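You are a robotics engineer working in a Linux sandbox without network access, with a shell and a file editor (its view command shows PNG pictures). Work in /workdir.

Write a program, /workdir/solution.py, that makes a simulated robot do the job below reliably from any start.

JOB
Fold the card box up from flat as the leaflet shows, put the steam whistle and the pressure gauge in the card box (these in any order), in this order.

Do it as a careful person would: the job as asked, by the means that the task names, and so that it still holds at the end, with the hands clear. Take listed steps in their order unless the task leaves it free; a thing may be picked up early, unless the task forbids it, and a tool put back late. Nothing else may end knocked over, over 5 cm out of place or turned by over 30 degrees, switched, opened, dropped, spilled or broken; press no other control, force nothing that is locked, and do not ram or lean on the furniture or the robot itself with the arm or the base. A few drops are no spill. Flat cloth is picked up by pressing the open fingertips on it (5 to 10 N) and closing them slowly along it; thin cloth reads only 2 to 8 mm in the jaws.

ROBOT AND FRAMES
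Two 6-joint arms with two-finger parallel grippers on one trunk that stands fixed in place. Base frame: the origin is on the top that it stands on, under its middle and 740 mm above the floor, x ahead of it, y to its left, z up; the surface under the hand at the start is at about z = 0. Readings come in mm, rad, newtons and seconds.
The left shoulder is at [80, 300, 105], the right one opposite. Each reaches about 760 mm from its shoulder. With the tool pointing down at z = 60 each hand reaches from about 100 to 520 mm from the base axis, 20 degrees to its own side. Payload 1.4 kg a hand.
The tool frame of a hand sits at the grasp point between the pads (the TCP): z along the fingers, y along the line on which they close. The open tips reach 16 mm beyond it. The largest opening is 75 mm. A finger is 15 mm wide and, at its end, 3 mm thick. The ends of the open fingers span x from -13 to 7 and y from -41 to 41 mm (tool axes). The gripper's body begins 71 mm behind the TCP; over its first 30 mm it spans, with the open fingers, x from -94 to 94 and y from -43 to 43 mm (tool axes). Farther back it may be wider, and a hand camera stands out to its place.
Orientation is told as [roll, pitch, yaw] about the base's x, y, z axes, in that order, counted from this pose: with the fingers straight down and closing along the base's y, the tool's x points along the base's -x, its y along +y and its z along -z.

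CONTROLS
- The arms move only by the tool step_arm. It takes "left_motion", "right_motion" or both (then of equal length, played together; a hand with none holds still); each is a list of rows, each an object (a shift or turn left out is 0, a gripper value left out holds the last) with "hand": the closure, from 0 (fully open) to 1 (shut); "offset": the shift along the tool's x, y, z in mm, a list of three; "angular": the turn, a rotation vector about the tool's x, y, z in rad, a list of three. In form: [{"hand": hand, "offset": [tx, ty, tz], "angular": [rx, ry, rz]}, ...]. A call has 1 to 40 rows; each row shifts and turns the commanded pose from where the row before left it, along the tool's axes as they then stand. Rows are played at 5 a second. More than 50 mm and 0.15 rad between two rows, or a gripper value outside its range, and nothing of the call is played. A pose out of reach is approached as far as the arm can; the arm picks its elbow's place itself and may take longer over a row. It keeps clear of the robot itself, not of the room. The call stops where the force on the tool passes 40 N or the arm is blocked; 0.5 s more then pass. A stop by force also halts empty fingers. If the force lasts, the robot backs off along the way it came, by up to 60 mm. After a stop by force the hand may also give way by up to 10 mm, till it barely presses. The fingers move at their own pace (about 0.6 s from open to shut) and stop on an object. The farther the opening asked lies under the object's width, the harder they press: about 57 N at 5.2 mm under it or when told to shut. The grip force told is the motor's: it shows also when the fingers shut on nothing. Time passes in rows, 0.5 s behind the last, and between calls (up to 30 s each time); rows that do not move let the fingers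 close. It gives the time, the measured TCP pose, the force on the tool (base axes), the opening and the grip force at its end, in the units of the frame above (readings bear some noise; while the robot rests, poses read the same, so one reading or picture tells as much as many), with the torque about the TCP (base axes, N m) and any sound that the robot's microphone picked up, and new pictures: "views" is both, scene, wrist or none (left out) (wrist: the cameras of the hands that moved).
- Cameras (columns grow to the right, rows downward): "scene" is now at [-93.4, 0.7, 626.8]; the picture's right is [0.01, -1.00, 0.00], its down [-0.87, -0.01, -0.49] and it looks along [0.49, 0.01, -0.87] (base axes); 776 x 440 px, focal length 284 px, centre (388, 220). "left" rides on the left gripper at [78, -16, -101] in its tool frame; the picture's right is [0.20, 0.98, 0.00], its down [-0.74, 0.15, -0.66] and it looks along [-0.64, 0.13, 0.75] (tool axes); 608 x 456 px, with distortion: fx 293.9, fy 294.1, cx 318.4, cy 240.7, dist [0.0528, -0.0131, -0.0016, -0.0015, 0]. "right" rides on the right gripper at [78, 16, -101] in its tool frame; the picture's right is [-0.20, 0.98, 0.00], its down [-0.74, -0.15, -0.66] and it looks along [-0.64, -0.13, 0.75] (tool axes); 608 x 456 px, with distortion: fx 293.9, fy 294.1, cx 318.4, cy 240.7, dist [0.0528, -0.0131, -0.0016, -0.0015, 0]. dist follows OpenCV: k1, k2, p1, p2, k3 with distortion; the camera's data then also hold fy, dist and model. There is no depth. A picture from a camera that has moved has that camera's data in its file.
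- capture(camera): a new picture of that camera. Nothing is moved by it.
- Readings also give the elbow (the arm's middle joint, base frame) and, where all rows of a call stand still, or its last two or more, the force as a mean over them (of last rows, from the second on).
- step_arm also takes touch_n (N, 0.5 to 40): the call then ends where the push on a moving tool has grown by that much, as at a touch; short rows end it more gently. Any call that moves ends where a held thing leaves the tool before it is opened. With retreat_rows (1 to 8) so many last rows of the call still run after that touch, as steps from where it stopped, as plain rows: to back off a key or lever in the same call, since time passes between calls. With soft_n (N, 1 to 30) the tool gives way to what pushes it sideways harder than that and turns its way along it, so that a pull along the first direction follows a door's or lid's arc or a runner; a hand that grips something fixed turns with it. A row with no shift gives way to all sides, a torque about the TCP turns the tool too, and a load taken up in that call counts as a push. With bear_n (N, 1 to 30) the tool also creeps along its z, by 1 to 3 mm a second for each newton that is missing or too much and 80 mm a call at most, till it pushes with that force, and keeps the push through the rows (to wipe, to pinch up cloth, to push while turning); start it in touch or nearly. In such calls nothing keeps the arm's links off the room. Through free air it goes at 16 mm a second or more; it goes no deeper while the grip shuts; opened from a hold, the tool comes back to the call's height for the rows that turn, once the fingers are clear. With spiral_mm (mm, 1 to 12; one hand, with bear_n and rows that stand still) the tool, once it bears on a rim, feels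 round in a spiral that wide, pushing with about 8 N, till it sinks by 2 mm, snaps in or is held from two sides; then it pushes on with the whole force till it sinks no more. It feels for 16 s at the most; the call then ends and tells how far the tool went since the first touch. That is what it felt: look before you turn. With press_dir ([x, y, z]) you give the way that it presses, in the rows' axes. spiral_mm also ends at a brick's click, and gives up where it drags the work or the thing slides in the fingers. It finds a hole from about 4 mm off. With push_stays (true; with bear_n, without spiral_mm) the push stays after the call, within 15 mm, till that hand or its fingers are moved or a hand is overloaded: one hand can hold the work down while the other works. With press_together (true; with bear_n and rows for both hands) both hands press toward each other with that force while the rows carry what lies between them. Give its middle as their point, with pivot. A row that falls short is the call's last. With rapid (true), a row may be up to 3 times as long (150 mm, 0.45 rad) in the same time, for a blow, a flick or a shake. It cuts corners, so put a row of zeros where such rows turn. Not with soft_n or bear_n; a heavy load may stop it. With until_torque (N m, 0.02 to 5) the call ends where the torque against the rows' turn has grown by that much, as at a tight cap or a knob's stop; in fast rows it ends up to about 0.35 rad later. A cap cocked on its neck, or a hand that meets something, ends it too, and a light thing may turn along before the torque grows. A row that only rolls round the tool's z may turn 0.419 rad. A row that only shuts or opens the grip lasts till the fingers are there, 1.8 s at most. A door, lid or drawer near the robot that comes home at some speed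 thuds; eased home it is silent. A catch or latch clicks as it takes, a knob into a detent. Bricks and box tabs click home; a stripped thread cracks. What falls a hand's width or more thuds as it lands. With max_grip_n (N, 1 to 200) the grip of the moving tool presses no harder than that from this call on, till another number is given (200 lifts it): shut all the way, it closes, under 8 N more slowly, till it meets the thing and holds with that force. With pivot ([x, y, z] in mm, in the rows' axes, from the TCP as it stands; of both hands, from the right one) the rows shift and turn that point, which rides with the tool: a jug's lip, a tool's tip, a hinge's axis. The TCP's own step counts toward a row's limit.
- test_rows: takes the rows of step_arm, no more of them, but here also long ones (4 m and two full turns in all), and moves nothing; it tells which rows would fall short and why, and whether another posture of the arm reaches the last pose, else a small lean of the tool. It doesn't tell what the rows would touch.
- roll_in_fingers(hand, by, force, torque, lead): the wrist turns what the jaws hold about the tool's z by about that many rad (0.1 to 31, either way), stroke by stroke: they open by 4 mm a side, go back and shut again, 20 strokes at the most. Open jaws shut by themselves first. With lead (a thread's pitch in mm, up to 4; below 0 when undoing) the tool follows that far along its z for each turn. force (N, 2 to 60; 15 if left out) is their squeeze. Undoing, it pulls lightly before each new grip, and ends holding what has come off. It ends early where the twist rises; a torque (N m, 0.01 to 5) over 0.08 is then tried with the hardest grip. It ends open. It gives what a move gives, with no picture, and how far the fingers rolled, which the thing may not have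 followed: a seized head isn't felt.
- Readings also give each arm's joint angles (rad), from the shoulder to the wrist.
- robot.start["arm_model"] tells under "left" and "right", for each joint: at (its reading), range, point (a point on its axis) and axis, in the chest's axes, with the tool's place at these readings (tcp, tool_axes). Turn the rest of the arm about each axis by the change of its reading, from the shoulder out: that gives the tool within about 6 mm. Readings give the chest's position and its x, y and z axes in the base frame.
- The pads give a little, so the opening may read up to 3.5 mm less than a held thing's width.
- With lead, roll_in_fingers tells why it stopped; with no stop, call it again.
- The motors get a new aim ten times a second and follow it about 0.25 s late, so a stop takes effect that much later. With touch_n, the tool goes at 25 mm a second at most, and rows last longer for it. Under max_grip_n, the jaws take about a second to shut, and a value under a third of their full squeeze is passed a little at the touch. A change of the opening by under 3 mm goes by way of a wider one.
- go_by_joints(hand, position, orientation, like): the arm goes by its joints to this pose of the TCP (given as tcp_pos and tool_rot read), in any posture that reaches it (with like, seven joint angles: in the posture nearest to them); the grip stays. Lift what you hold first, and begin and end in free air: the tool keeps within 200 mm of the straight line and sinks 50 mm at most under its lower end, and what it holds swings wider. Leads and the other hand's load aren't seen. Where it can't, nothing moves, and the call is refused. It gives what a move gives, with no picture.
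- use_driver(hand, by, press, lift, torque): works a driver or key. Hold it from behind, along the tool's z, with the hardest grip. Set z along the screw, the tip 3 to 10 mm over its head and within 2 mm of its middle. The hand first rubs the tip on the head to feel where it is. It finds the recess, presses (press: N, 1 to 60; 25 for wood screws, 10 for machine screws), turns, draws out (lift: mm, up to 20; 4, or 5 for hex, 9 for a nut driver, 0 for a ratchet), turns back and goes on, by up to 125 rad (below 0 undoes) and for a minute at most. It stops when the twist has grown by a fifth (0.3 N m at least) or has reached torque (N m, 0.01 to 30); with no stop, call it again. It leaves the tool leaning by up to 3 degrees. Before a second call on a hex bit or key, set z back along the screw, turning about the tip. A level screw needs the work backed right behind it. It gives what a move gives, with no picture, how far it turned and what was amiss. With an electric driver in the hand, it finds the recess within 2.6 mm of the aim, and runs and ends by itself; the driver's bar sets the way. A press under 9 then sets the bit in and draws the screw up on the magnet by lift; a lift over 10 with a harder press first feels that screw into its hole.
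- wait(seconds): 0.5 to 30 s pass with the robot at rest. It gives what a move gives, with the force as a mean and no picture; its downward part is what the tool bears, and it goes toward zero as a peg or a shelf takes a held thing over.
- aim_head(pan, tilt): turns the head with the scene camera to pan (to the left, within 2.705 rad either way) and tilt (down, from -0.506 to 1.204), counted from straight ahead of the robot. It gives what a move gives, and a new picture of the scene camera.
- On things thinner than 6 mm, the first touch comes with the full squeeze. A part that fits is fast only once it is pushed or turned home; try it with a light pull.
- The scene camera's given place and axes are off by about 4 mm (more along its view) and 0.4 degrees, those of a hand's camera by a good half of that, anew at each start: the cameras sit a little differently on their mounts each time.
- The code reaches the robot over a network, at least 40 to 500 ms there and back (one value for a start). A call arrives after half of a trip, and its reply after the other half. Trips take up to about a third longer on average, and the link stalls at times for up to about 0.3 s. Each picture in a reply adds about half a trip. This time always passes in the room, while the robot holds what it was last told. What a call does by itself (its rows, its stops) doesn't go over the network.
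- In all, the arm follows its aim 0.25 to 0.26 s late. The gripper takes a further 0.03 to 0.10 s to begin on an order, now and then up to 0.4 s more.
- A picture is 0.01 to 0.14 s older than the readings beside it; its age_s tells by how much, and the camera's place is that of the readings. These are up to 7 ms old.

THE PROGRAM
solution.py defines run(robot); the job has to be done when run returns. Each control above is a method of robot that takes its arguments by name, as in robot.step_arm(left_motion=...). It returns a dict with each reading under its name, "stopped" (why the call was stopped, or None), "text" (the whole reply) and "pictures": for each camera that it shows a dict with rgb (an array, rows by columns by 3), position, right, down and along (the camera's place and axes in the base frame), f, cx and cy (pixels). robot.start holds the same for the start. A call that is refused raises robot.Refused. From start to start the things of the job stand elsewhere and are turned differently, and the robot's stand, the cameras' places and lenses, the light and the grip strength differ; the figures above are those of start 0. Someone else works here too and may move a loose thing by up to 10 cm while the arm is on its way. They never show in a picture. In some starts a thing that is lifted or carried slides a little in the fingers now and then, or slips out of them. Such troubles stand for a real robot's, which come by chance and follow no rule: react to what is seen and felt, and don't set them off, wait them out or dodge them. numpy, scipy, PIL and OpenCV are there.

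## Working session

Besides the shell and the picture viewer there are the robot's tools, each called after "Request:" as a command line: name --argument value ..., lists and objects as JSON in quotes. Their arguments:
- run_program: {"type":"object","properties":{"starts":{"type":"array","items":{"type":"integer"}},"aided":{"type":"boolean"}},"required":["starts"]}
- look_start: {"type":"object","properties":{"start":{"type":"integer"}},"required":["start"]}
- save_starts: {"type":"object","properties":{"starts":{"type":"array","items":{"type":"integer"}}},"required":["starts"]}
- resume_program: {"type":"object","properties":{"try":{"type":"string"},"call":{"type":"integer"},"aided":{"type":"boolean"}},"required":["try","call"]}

Start 0 reads:
clock: 0.0
left_tcp_pos: [396.9, 295.4, 128.4]
left_tool_rot: [-0.009, 0.007, 0.002]
left_force: [0.4, 0.3, 0.0]
left_ft_torque: [-0.03, 0.05, 0.0]
left_width: 74.9
left_grasp_force: 0.0
left_joint angles: [0.009, 0.436, 0.0, 1.279, 1.433, 1.562, 0.01]
left_elbow: [193.1, 302.1, 341.4]
right_tcp_pos: [396.4, -295.6, 129.1]
right_tool_rot: [0.009, 0.014, 0.0]
right_force: [0.2, -0.1, 0.8]
right_ft_torque: [-0.01, 0.04, -0.02]
right_width: 74.9
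right_grasp_force: 0.0
right_joint angles: [0.007, 0.443, 0.0, 1.267, 1.445, 1.562, 0.009]
right_elbow: [194.0, -297.3, 343.6]
chest position: [-0.0, -0.0, 104.9]
chest axes: [[1.0, 0.0, 0.0], [0.0, 1.0, 0.0], [0.0, 0.0, 1.0]]
head pan, tilt: [0.01, 1.058]
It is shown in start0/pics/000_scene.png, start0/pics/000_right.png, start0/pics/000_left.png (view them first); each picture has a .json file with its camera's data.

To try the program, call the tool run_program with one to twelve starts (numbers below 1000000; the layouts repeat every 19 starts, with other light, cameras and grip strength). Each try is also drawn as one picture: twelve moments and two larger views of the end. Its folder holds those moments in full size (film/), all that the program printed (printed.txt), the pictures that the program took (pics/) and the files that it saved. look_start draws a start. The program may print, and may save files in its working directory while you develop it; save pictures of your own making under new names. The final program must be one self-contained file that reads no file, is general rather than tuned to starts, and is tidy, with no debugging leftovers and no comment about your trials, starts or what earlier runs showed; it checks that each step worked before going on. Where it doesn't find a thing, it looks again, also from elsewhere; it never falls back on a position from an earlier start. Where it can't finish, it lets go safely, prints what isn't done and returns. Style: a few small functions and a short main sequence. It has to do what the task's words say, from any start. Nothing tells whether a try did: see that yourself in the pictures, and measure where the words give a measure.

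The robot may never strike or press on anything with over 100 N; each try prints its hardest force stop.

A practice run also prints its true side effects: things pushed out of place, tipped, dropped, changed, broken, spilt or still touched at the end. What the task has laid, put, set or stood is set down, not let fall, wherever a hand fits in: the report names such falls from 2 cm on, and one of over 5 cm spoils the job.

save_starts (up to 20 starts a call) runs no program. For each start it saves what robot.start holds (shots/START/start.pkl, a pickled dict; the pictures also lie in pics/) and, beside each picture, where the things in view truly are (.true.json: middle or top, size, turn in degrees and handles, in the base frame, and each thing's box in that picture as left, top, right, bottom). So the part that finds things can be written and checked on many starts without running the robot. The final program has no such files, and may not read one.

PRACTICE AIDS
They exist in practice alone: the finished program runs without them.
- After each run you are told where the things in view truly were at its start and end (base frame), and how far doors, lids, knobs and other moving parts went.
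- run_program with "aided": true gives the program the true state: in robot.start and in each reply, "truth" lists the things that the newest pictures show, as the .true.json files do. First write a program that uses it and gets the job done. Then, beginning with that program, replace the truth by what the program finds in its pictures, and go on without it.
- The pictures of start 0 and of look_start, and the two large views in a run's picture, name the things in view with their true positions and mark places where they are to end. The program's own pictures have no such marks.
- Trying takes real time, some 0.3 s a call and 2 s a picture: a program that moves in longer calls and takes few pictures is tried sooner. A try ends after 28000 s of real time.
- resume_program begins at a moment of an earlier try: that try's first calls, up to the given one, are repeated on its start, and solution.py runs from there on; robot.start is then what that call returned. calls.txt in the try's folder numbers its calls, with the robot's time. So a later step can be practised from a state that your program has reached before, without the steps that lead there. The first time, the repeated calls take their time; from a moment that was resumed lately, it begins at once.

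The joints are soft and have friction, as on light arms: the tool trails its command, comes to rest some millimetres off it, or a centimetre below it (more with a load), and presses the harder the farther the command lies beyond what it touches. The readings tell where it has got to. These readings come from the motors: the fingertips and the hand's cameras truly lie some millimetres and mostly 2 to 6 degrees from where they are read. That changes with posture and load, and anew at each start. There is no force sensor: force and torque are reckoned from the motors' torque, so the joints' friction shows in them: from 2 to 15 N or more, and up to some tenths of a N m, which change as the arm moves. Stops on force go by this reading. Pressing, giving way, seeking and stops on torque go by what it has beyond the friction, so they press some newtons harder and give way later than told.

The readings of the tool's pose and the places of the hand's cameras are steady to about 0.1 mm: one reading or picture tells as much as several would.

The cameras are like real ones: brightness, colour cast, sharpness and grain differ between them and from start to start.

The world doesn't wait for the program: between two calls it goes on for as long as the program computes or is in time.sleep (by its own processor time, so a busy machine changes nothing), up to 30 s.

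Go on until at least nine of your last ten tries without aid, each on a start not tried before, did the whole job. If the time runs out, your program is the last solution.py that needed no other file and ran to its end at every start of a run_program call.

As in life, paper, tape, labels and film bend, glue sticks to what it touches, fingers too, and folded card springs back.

```bash
cd /workdir; ls -laR . | head -100; for f in start0/pics/*.json; do echo $f; cat $f; echo; done; nproc; free -g
```

```text
.:
total 16
drwxr-xr-x  4 agent agent 4096 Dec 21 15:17 .
drwxr-xr-x 22 root  root  4096 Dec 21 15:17 ..
drwxr-xr-x  2 agent agent 4096 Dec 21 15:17 pics
drwxr-xr-x  3 agent agent 4096 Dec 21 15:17 start0

./pics:
total 8
drwxr-xr-x 2 agent agent 4096 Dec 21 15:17 .
drwxr-xr-x 4 agent agent 4096 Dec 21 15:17 ..

./start0:
total 12
drwxr-xr-x 3 agent agent 4096 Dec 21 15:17 .
drwxr-xr-x 4 agent agent 4096 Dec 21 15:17 ..
drwxr-xr-x 2 agent agent 4096 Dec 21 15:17 pics

./start0/pics:
total 1036
drwxr-xr-x 2 agent agent   4096 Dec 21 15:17 .
drwxr-xr-x 3 agent agent   4096 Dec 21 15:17 ..
-rw-r--r-- 1 agent agent    275 Jan  1  1970 000_left.json
-rw-r--r-- 1 agent agent 295433 Jan  1  1970 000_left.png
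-rw-r--r-- 1 agent agent    274 Jan  1  1970 000_right.json
-rw-r--r-- 1 agent agent 305187 Jan  1  1970 000_right.png
-rw-r--r-- 1 agent agent    193 Jan  1  1970 000_scene.json
-rw-r--r-- 1 agent agent 431119 Jan  1  1970 000_scene.png
start0/pics/000_left.json
{"position": [319.4, 280.1, 228.6], "right": [-0.205, 0.9787, -0.0085], "down": [0.7434, 0.1613, 0.6492], "along": [0.6367, 0.1268, -0.7606], "f": 293.9, "cx": 318.4, "cy": 240.7, "fy": 294.1, "dist": [0.0528, -0.0131, -0.0016, -0.0015, 0], "model": "radial", "age_s": 0.034}
start0/pics/000_right.json
{"position": [320.4, -279.5, 231.2], "right": [0.2034, 0.979, 0.004], "down": [0.7482, -0.1581, 0.6444], "along": [0.6315, -0.128, -0.7647], "f": 293.9, "cx": 318.4, "cy": 240.7, "fy": 294.1, "dist": [0.0528, -0.0131, -0.0016, -0.0015, 0], "model": "radial", "age_s": 0.034}
start0/pics/000_scene.json
{"position": [-93.4, 0.7, 626.8], "right": [0.0113, -0.9999, 0.0], "down": [-0.8714, -0.0098, -0.4905], "along": [0.4904, 0.0055, -0.8715], "f": 283.8, "cx": 388.0, "cy": 220.0, "age_s": 0.026}
2
               total        used        free      shared  buff/cache   available
Mem:               3           0           3           0           0           3
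Swap:              0           0           0
```

View /workdir/start0/pics/000_scene.png

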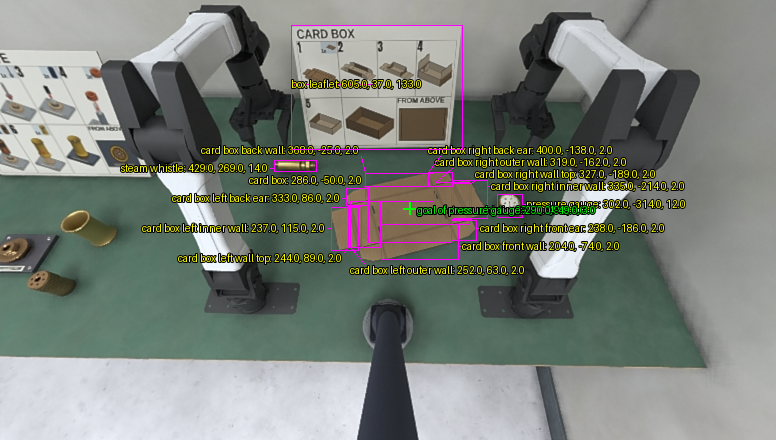

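View /workdir/start0/pics/000_right.png

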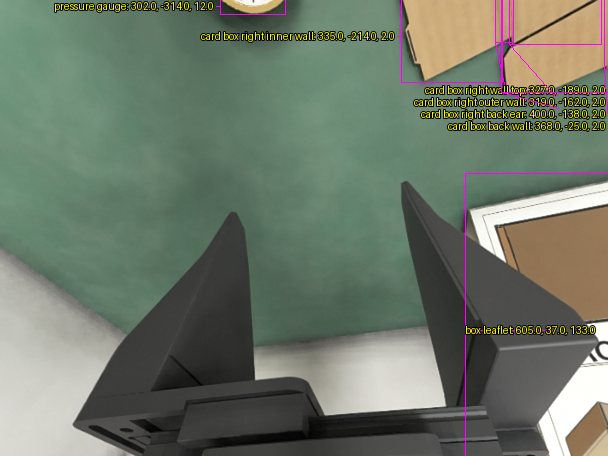

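View /workdir/start0/pics/000_left.png

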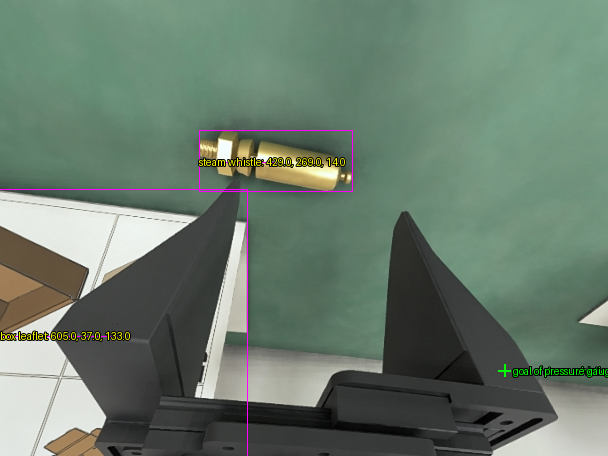

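Request:
save_starts --starts '[0,1,2,3,4,5,6,7,8,9,10,11,12,13,14,15,16,17,18]'

```text
shots/0: start.pkl, pics/000_scene.true.json, pics/000_right.true.json, pics/000_left.true.json
shots/1: start.pkl, pics/000_scene.true.json, pics/000_right.true.json, pics/000_left.true.json
shots/2: start.pkl, pics/000_scene.true.json, pics/000_right.true.json, pics/000_left.true.json
shots/3: start.pkl, pics/000_scene.true.json, pics/000_right.true.json, pics/000_left.true.json
shots/4: start.pkl, pics/000_scene.true.json, pics/000_right.true.json, pics/000_left.true.json
shots/5: start.pkl, pics/000_scene.true.json, pics/000_right.true.json, pics/000_left.true.json
shots/6: start.pkl, pics/000_scene.true.json, pics/000_right.true.json, pics/000_left.true.json
shots/7: start.pkl, pics/000_scene.true.json, pics/000_right.true.json, pics/000_left.true.json
shots/8: start.pkl, pics/000_scene.true.json, pics/000_right.true.json, pics/000_left.true.json
shots/9: start.pkl, pics/000_scene.true.json, pics/000_right.true.json, pics/000_left.true.json
shots/10: start.pkl, pics/000_scene.true.json, pics/000_right.true.json, pics/000_left.true.json
shots/11: start.pkl, pics/000_scene.true.json, pics/000_right.true.json, pics/000_left.true.json
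shots/12: start.pkl, pics/000_scene.true.json, pics/000_right.true.json, pics/000_left.true.json
shots/13: start.pkl, pics/000_scene.true.json, pics/000_right.true.json, pics/000_left.true.json
shots/14: start.pkl, pics/000_scene.true.json, pics/000_right.true.json, pics/000_left.true.json
shots/15: start.pkl, pics/000_scene.true.json, pics/000_right.true.json, pics/000_left.true.json
shots/16: start.pkl, pics/000_scene.true.json, pics/000_right.true.json, pics/000_left.true.json
shots/17: start.pkl, pics/000_scene.true.json, pics/000_right.true.json, pics/000_left.true.json
shots/18: start.pkl, pics/000_scene.true.json, pics/000_right.true.json, pics/000_left.true.json
```

```bash
cd /workdir; ls -R shots/0; python3 -c "
import json
d=json.load(open('shots/0/pics/000_scene.true.json'))
print(type(d))
for t in (d if isinstance(d,list) else d.items()): print(t)
"; python3 -c "
import pickle
d=pickle.load(open('shots/0/start.pkl','rb'))
for k,v in d.items():
    if k=='pictures':
        for c,p in v.items(): print(c,{a:(b if a!='rgb' else b.shape) for a,b in p.items()})
    else: print(k,repr(v))
"; python3 --version; pip list 2>/dev/null
```

```text
shots/0:
pics
start.pkl

shots/0/pics:
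000_left.json
000_left.png
000_left.true.json
000_right.json
000_right.png
000_right.true.json
000_scene.json
000_scene.png
000_scene.true.json
<class 'dict'>
('time_s', 0.0)
('things', [{'name': 'card box', 'centre': [286.0, -50.0, 2.0], 'size': [186.0, 123.0, 3.0], 'yaw': -73.0, 'tilt': 0, 'foot_top_z': [0.0, 3.0], 'box': [368, 186, 451, 242]}, {'name': 'steam whistle', 'centre': [429.0, 269.0, 14.0], 'size': [32.0, 116.0, 28.0], 'yaw': 179.0, 'tilt': 0, 'foot_top_z': [0.0, 28.0], 'box': [274, 160, 316, 171]}, {'name': 'card box inside', 'top': [290.0, -49.0, 3.0], 'size': [142.0, 96.0], 'yaw': -73.0}, {'name': 'pressure gauge', 'centre': [302.0, -314.0, 12.0], 'size': [51.0, 70.0, 23.0], 'yaw': -52.0, 'tilt': 0, 'foot_top_z': [0.0, 23.0], 'box': [497, 194, 522, 217]}, {'name': 'card box right inner wall', 'centre': [335.0, -214.0, 2.0], 'handles': [[339.0, -229.0, 2.0]], 'moves': 'turns', 'axis': [-0.96, -0.29, 0.0], 'pivot': [328.0, -192.0, 2.0], 'now': 0.0, 'shut_open': [90.0, 0.0], 'box': [453, 180, 487, 218]}, {'name': 'card box right wall top', 'centre': [327.0, -189.0, 2.0], 'moves': 'turns', 'axis': [-0.96, -0.29, 0.0], 'pivot': [326.0, -185.0, 2.0], 'now': 0.0, 'shut_open': [90.0, 0.0], 'box': [451, 183, 471, 219]}, {'name': 'card box right outer wall', 'centre': [319.0, -162.0, 2.0], 'moves': 'turns', 'axis': [-0.96, -0.29, 0.0], 'pivot': [312.0, -139.0, 2.0], 'now': 0.0, 'shut_open': [90.0, 0.0], 'box': [435, 182, 469, 224]}, {'name': 'card box right back ear', 'centre': [400.0, -138.0, 2.0], 'handles': [[402.0, -160.0, 2.0]], 'moves': 'turns', 'axis': [-0.96, -0.29, 0.0], 'pivot': [394.0, -111.0, 2.0], 'now': 0.0, 'shut_open': [90.0, 0.0], 'box': [428, 172, 452, 186]}, {'name': 'card box right front ear', 'centre': [238.0, -186.0, 2.0], 'handles': [[249.0,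 -206.0, 2.0]], 'moves': 'turns', 'axis': [-0.96, -0.29, 0.0], 'pivot': [229.0, -160.0, 2.0], 'now': 0.0, 'shut_open': [90.0, 0.0], 'box': [451, 220, 476, 240]}, {'name': 'card box left back ear', 'centre': [333.0, 86.0, 2.0], 'handles': [[323.0, 107.0, 2.0]], 'moves': 'turns', 'axis': [0.96, 0.29, 0.0], 'pivot': [343.0, 61.0, 2.0], 'now': 0.0, 'shut_open': [90.0, 0.0], 'box': [346, 188, 369, 205]}, {'name': 'card box left inner wall', 'centre': [237.0, 115.0, 2.0], 'handles': [[232.0, 130.0, 2.0]], 'moves': 'turns', 'axis': [0.96, 0.29, 0.0], 'pivot': [243.0, 92.0, 2.0], 'now': 0.0, 'shut_open': [90.0, 0.0], 'box': [331, 207, 358, 250]}, {'name': 'card box left wall top', 'centre': [244.0, 89.0, 2.0], 'moves': 'turns', 'axis': [0.96, 0.29, 0.0], 'pivot': [245.0, 86.0, 2.0], 'now': 0.0, 'shut_open': [90.0, 0.0], 'box': [348, 206, 361, 247]}, {'name': 'card box back wall', 'centre': [368.0, -25.0, 2.0], 'moves': 'turns', 'axis': [0.29, -0.96, 0.0], 'pivot': [345.0, -32.0, 2.0], 'now': 0.0, 'shut_open': [90.0, 0.0], 'box': [365, 173, 433, 201]}, {'name': 'card box left outer wall', 'centre': [252.0, 63.0, 2.0], 'moves': 'turns', 'axis': [0.96, 0.29, 0.0], 'pivot': [259.0, 40.0, 2.0], 'now': 0.0, 'shut_open': [90.0, 0.0], 'box': [350, 201, 380, 247]}, {'name': 'card box front wall', 'centre': [204.0, -74.0, 2.0], 'moves': 'turns', 'axis': [-0.29, 0.96, 0.0], 'pivot': [227.0, -67.0, 2.0], 'now': 0.0, 'shut_open': [90.0, 0.0], 'box': [381, 224, 458, 259]}, {'name': 'box leaflet', 'centre': [605.0, 37.0, 133.0], 'size': [420.0, 193.0, 265.0], 'yaw': -88.0, 'tilt': 0, 'foot_top_z': [0.0, 265.0], 'box': [291, 25, 462, 149]}])
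stopped None
text 'clock: 0.0\nleft_tcp_pos: [396.9, 295.4, 128.4]\nleft_tool_rot: [-0.009, 0.007, 0.002]\nleft_force: [0.4, 0.3, 0.0]\nleft_ft_torque: [-0.03, 0.05, 0.0]\nleft_width: 74.9\nleft_grasp_force: 0.0\nleft_joint angles: [0.009, 0.436, 0.0, 1.279, 1.433, 1.562, 0.01]\nleft_elbow: [193.1, 302.1, 341.4]\nright_tcp_pos: [396.4, -295.6, 129.1]\nright_tool_rot: [0.009, 0.014, 0.0]\nright_force: [0.2, -0.1, 0.8]\nright_ft_torque: [-0.01, 0.04, -0.02]\nright_width: 74.9\nright_grasp_force: 0.0\nright_joint angles: [0.007, 0.443, 0.0, 1.267, 1.445, 1.562, 0.009]\nright_elbow: [194.0, -297.3, 343.6]\nchest position: [-0.0, -0.0, 104.9]\nchest axes: [[1.0, 0.0, 0.0], [0.0, 1.0, 0.0], [0.0, 0.0, 1.0]]\nhead pan, tilt: [0.01, 1.058]'
clock 0.0
left_tcp_pos [396.9, 295.4, 128.4]
left_tool_rot [-0.009, 0.007, 0.002]
left_force [0.4, 0.3, 0.0]
left_ft_torque [-0.03, 0.05, 0.0]
left_width 74.9
left_grasp_force 0.0
left_joint angles [0.009, 0.436, 0.0, 1.279, 1.433, 1.562, 0.01]
left_elbow [193.1, 302.1, 341.4]
right_tcp_pos [396.4, -295.6, 129.1]
right_tool_rot [0.009, 0.014, 0.0]
right_force [0.2, -0.1, 0.8]
right_ft_torque [-0.01, 0.04, -0.02]
right_width 74.9
right_grasp_force 0.0
right_joint angles [0.007, 0.443, 0.0, 1.267, 1.445, 1.562, 0.009]
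right_elbow [194.0, -297.3, 343.6]
chest position [-0.0, -0.0, 104.9]
chest axes [[1.0, 0.0, 0.0], [0.0, 1.0, 0.0], [0.0, 0.0, 1.0]]
head pan, tilt [0.01, 1.058]
scene {'position': array([-93.4,   0.7, 626.8]), 'right': array([ 0.0113, -0.9999,  0.    ]), 'down': array([-0.8714, -0.0098, -0.4905]), 'along': array([ 0.4904,  0.0055, -0.8715]), 'f': 283.8, 'cx': 388.0, 'cy': 220.0, 'age_s': 0.026, 'rgb': (440, 776, 3)}
right {'position': array([ 320.4, -279.5,  231.2]), 'right': array([0.2034, 0.979 , 0.004 ]), 'down': array([ 0.7482, -0.1581,  0.6444]), 'along': array([ 0.6315, -0.128 , -0.7647]), 'f': 293.9, 'cx': 318.4, 'cy': 240.7, 'fy': 294.1, 'dist': array([ 0.0528, -0.0131, -0.0016, -0.0015,  0.    ]), 'model': 'radial', 'age_s': 0.034, 'rgb': (456, 608, 3)}
left {'position': array([319.4, 280.1, 228.6]), 'right': array([-0.205 ,  0.9787, -0.0085]), 'down': array([0.7434, 0.1613, 0.6492]), 'along': array([ 0.6367,  0.1268, -0.7606]), 'f': 293.9, 'cx': 318.4, 'cy': 240.7, 'fy': 294.1, 'dist': array([ 0.0528, -0.0131, -0.0016, -0.0015,  0.    ]), 'model': 'radial', 'age_s': 0.034, 'rgb': (456, 608, 3)}
arm_model {'left': {'at': [0.0082, 0.43651, 0.0, 1.27898, 1.43326, 1.56242, 0.0103], 'range': [[-2.58309, 3.01942], [-1.53589, 2.05949], [0.0, 0.0], [0.03491, 3.05433], [-1.53589, 1.53589], [0.03491, 3.10669], [-2.05949, 2.05949]], 'point': [[60.0, 300.0, -40.9], [80.0, 299.8, 0.0], [80.0, 299.8, 0.0], [191.6, 298.9, 239.3], [442.7, 296.9, 263.3], [481.7, 296.6, 189.0], [441.9, 296.6, 154.0]], 'axis': [[0.0, 0.0, -1.0], [0.0081, 1.0, 0.0], [0.0, 0.0, 0.0], [0.0081, 1.0, 0.0], [0.0081, 1.0, 0.0], [0.9999, -0.0081, -0.0073], [0.0074, 0.0083, 0.9999]], 'slides': [False, False, False, False, False, False, False], 'tcp': [396.9, 295.4, 23.3], 'tool_axes': [[-1.0, -0.0021, 0.0074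], [-0.0022, 1.0, -0.0083], [-0.0074, -0.0083, -0.9999]]}, 'right': {'at': [0.00785, 0.44314, 0.0, 1.26763, 1.44548, 1.56155, 0.00838], 'range': [[-2.58309, 3.01942], [-1.53589, 2.05949], [0.0, 0.0], [0.03491, 3.05433], [-1.53589, 1.53589], [0.03491, 3.10669], [-2.05949, 2.05949]], 'point': [[60.0, -300.0, -40.9], [80.0, -299.8, 0.0], [80.0, -299.8, 0.0], [193.2, -298.9, 238.5], [444.1, -297.0, 263.8], [482.6, -296.7, 189.2], [442.6, -296.7, 154.5]], 'axis': [[0.0, 0.0, 1.0], [-0.0078, 1.0, 0.0], [0.0, 0.0, 0.0], [-0.0078, 1.0, 0.0], [-0.0078, 1.0, 0.0], [-0.9999, -0.0078, 0.0146], [-0.0147, 0.0091, -0.9999]], 'slides': [False, False, False, False, False, False, False], 'tcp': [396.6, -295.5, 24.2], 'tool_axes': [[-0.9999, 0.0006, 0.0147], [0.0007, 1.0, 0.0091], [-0.0147, 0.0091, -0.9999]]}}
Python 3.13.15
```

```bash
cd /workdir; python3 -c "
import json
for s in range(19):
    d=json.load(open(f'shots/{s}/pics/000_scene.true.json'))
    print('--',s)
    for t in d['things']:
        if 'moves' in t: continue
        print('  ',t['name'],t.get('centre',t.get('top')),t['size'],t['yaw'],t.get('tilt'))
"; python3 -c "
import numpy,scipy,cv2,PIL;print(numpy.__version__,scipy.__version__,cv2.__version__,PIL.__version__)
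try:
    import matplotlib; print('mpl')
except Exception as e: print(e)
try:
    import mujoco; print('mj')
except Exception as e: print(e)
"
python3 -c "
from PIL import Image
ims=[Image.open(f'/workdir/shots/{s}/pics/000_scene.png') for s in range(19)]
for k in range(0,19,6):
    M=Image.new('RGB',(776*2,440*3))
    for i,im in enumerate(ims[k:k+6]): M.paste(im,((i%2)*776,(i//2)*440))
    M.save(f'/tmp/m{k//6}.png')
im=ims[0].crop((280,15,480,160)).resize((1400,1015),Image.LANCZOS);im.save('/tmp/leaf.png')
"
```

```text
-- 0
   card box [286.0, -50.0, 2.0] [186.0, 123.0, 3.0] -73.0 0
   steam whistle [429.0, 269.0, 14.0] [32.0, 116.0, 28.0] 179.0 0
   card box inside [290.0, -49.0, 3.0] [142.0, 96.0] -73.0 None
   pressure gauge [302.0, -314.0, 12.0] [51.0, 70.0, 23.0] -52.0 0
   box leaflet [605.0, 37.0, 133.0] [420.0, 193.0, 265.0] -88.0 0
-- 1
   card box [372.0, -99.0, 2.0] [186.0, 123.0, 3.0] -112.0 0
   steam whistle [199.0, 165.0, 14.0] [32.0, 116.0, 28.0] 126.0 0
   card box inside [376.0, -101.0, 3.0] [142.0, 96.0] -112.0 None
   pressure gauge [307.0, -394.0, 12.0] [51.0, 70.0, 23.0] 142.0 0
   box leaflet [609.0, -69.0, 133.0] [420.0, 193.0, 265.0] -95.0 0
-- 2
   card box [336.0, -112.0, 2.0] [186.0, 123.0, 3.0] 111.0 0
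   steam whistle [310.0, 263.0, 14.0] [32.0, 116.0, 28.0] 117.0 0
   card box inside [333.0, -114.0, 3.0] [142.0, 96.0] 111.0 None
   pressure gauge [421.0, -334.0, 12.0] [51.0, 70.0, 23.0] -8.0 0
   box leaflet [608.0, -60.0, 133.0] [420.0, 193.0, 265.0] -85.0 0
-- 3
   card box [313.0, 13.0, 2.0] [186.0, 123.0, 3.0] 117.0 0
   steam whistle [263.0, 331.0, 14.0] [32.0, 116.0, 28.0] -137.0 0
   card box inside [310.0, 11.0, 3.0] [142.0, 96.0] 117.0 None
   pressure gauge [306.0, -239.0, 12.0] [51.0, 70.0, 23.0] 147.0 0
   box leaflet [590.0, 96.0, 133.0] [420.0, 193.0, 265.0] -87.0 0
-- 4
   card box [265.0, -60.0, 2.0] [186.0, 123.0, 3.0] -18.0 0
   steam whistle [350.0, 212.0, 14.0] [32.0, 116.0, 28.0] -61.0 0
   card box inside [267.0, -57.0, 3.0] [142.0, 96.0] -18.0 None
   pressure gauge [383.0, -317.0, 12.0] [51.0, 70.0, 23.0] 111.0 0
   box leaflet [568.0, -34.0, 133.0] [420.0, 193.0, 265.0] -88.0 0
-- 5
   card box [319.0, 90.0, 2.0] [186.0, 123.0, 3.0] -61.0 0
   steam whistle [224.0, 328.0, 14.0] [32.0, 116.0, 28.0] 126.0 0
   card box inside [322.0, 92.0, 3.0] [142.0, 96.0] -61.0 None
   pressure gauge [380.0, -356.0, 12.0] [51.0, 70.0, 23.0] -128.0 0
-- 6
   card box [282.0, 194.0, 2.0] [186.0, 123.0, 3.0] 120.0 0
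   steam whistle [164.0, 412.0, 14.0] [32.0, 116.0, 28.0] 78.0 0
   card box inside [279.0, 192.0, 3.0] [142.0, 96.0] 120.0 None
   pressure gauge [277.0, -83.0, 12.0] [51.0, 70.0, 23.0] -44.0 0
   brass bonnet [205.0, 905.0, 39.0] [58.0, 58.0, 77.0] 90.0 0
   box leaflet [594.0, 107.0, 133.0] [420.0, 193.0, 265.0] -88.0 0
-- 7
   card box [302.0, 149.0, 2.0] [186.0, 123.0, 3.0] 120.0 0
   steam whistle [466.0, 448.0, 14.0] [32.0, 116.0, 28.0] -116.0 0
   card box inside [298.0, 147.0, 3.0] [142.0, 96.0] 120.0 None
   pressure gauge [217.0, -71.0, 12.0] [51.0, 70.0, 23.0] 55.0 0
   box leaflet [618.0, 121.0, 133.0] [420.0, 193.0, 265.0] -93.0 0
-- 8
   card box [213.0, -106.0, 2.0] [186.0, 123.0, 3.0] -117.0 0
   steam whistle [232.0, 162.0, 14.0] [32.0, 116.0, 28.0] 166.0 0
   card box inside [216.0, -108.0, 3.0] [142.0, 96.0] -117.0 None
   pressure gauge [388.0, -283.0, 12.0] [51.0, 70.0, 23.0] 112.0 0
   box leaflet [578.0, 8.0, 133.0] [420.0, 193.0, 265.0] -90.0 0
-- 9
   card box [280.0, -25.0, 2.0] [186.0, 123.0, 3.0] -89.0 0
   steam whistle [399.0, 304.0, 14.0] [32.0, 116.0, 28.0] 128.0 0
   card box inside [284.0, -25.0, 3.0] [142.0, 96.0] -89.0 None
   pressure gauge [306.0, -299.0, 12.0] [51.0, 70.0, 23.0] 131.0 0
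   box leaflet [498.0, -62.0, 133.0] [420.0, 193.0, 265.0] -90.0 0
-- 10
   card box [266.0, -48.0, 2.0] [186.0, 123.0, 3.0] 77.0 0
   steam whistle [401.0, 269.0, 14.0] [32.0, 116.0, 28.0] 136.0 0
   card box inside [262.0, -47.0, 3.0] [142.0, 96.0] 77.0 None
   pressure gauge [406.0, -393.0, 12.0] [51.0, 70.0, 23.0] 114.0 0
   box leaflet [588.0, 1.0, 133.0] [420.0, 193.0, 265.0] -91.0 0
-- 11
   card box [155.0, -22.0, 2.0] [186.0, 123.0, 3.0] 88.0 0
   steam whistle [284.0, -208.0, 14.0] [32.0, 116.0, 28.0] 123.0 0
   card box inside [151.0, -22.0, 3.0] [142.0, 96.0] 88.0 None
   pressure gauge [293.0, 293.0, 12.0] [51.0, 70.0, 23.0] 81.0 0
-- 12
   card box [315.0, -48.0, 2.0] [186.0, 123.0, 3.0] -81.0 0
   steam whistle [347.0, 215.0, 14.0] [32.0, 116.0, 28.0] -134.0 0
   card box inside [319.0, -48.0, 3.0] [142.0, 96.0] -81.0 None
   pressure gauge [471.0, -187.0, 12.0] [51.0, 70.0, 23.0] -78.0 0
   box leaflet [554.0, 96.0, 133.0] [420.0, 193.0, 265.0] -97.0 0
-- 13
   card box [237.0, 11.0, 2.0] [186.0, 123.0, 3.0] 97.0 0
   steam whistle [372.0, 417.0, 14.0] [32.0, 116.0, 28.0] 135.0 0
   card box inside [234.0, 11.0, 3.0] [142.0, 96.0] 97.0 None
   pressure gauge [183.0, -227.0, 12.0] [51.0, 70.0, 23.0] -135.0 0
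   box leaflet [587.0, 146.0, 133.0] [420.0, 193.0, 265.0] -80.0 0
-- 14
   card box [260.0, 81.0, 2.0] [186.0, 123.0, 3.0] 125.0 0
   steam whistle [446.0, 265.0, 14.0] [32.0, 116.0, 28.0] 82.0 0
   card box inside [256.0, 78.0, 3.0] [142.0, 96.0] 125.0 None
   pressure gauge [199.0, -224.0, 12.0] [51.0, 70.0, 23.0] -82.0 0
   box leaflet [570.0, -34.0, 133.0] [420.0, 193.0, 265.0] -71.0 0
-- 15
   card box [233.0, 8.0, 2.0] [186.0, 123.0, 3.0] 107.0 0
   steam whistle [365.0, 311.0, 14.0] [32.0, 116.0, 28.0] -45.0 0
   card box inside [229.0, 7.0, 3.0] [142.0, 96.0] 107.0 None
   pressure gauge [310.0, -278.0, 12.0] [51.0, 70.0, 23.0] -6.0 0
   box leaflet [488.0, -70.0, 133.0] [420.0, 193.0, 265.0] -92.0 0
-- 16
   card box [217.0, 136.0, 2.0] [186.0, 123.0, 3.0] 79.0 0
   steam whistle [312.0, 404.0, 14.0] [32.0, 116.0, 28.0] 113.0 0
   card box inside [213.0, 137.0, 3.0] [142.0, 96.0] 79.0 None
   pressure gauge [332.0, -162.0, 12.0] [51.0, 70.0, 23.0] -3.0 0
   box leaflet [497.0, 149.0, 133.0] [420.0, 193.0, 265.0] -90.0 0
-- 17
   card box [398.0, -71.0, 2.0] [186.0, 123.0, 3.0] -108.0 0
   steam whistle [253.0, 229.0, 14.0] [32.0, 116.0, 28.0] -43.0 0
   card box inside [401.0, -72.0, 3.0] [142.0, 96.0] -108.0 None
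   pressure gauge [186.0, -236.0, 12.0] [51.0, 70.0, 23.0] -96.0 0
   box leaflet [637.0, -69.0, 133.0] [420.0, 193.0, 265.0] -91.0 0
-- 18
   card box [234.0, 42.0, 2.0] [186.0, 123.0, 3.0] -59.0 0
   steam whistle [361.0, 258.0, 14.0] [32.0, 116.0, 28.0] 136.0 0
   card box inside [238.0, 45.0, 3.0] [142.0, 96.0] -59.0 None
   pressure gauge [193.0, -176.0, 12.0] [51.0, 70.0, 23.0] 24.0 0
   box leaflet [575.0, -37.0, 133.0] [420.0, 193.0, 265.0] -102.0 0
2.3.5 1.16.1 4.12.0 12.3.0
No module named 'matplotlib'
mj
```

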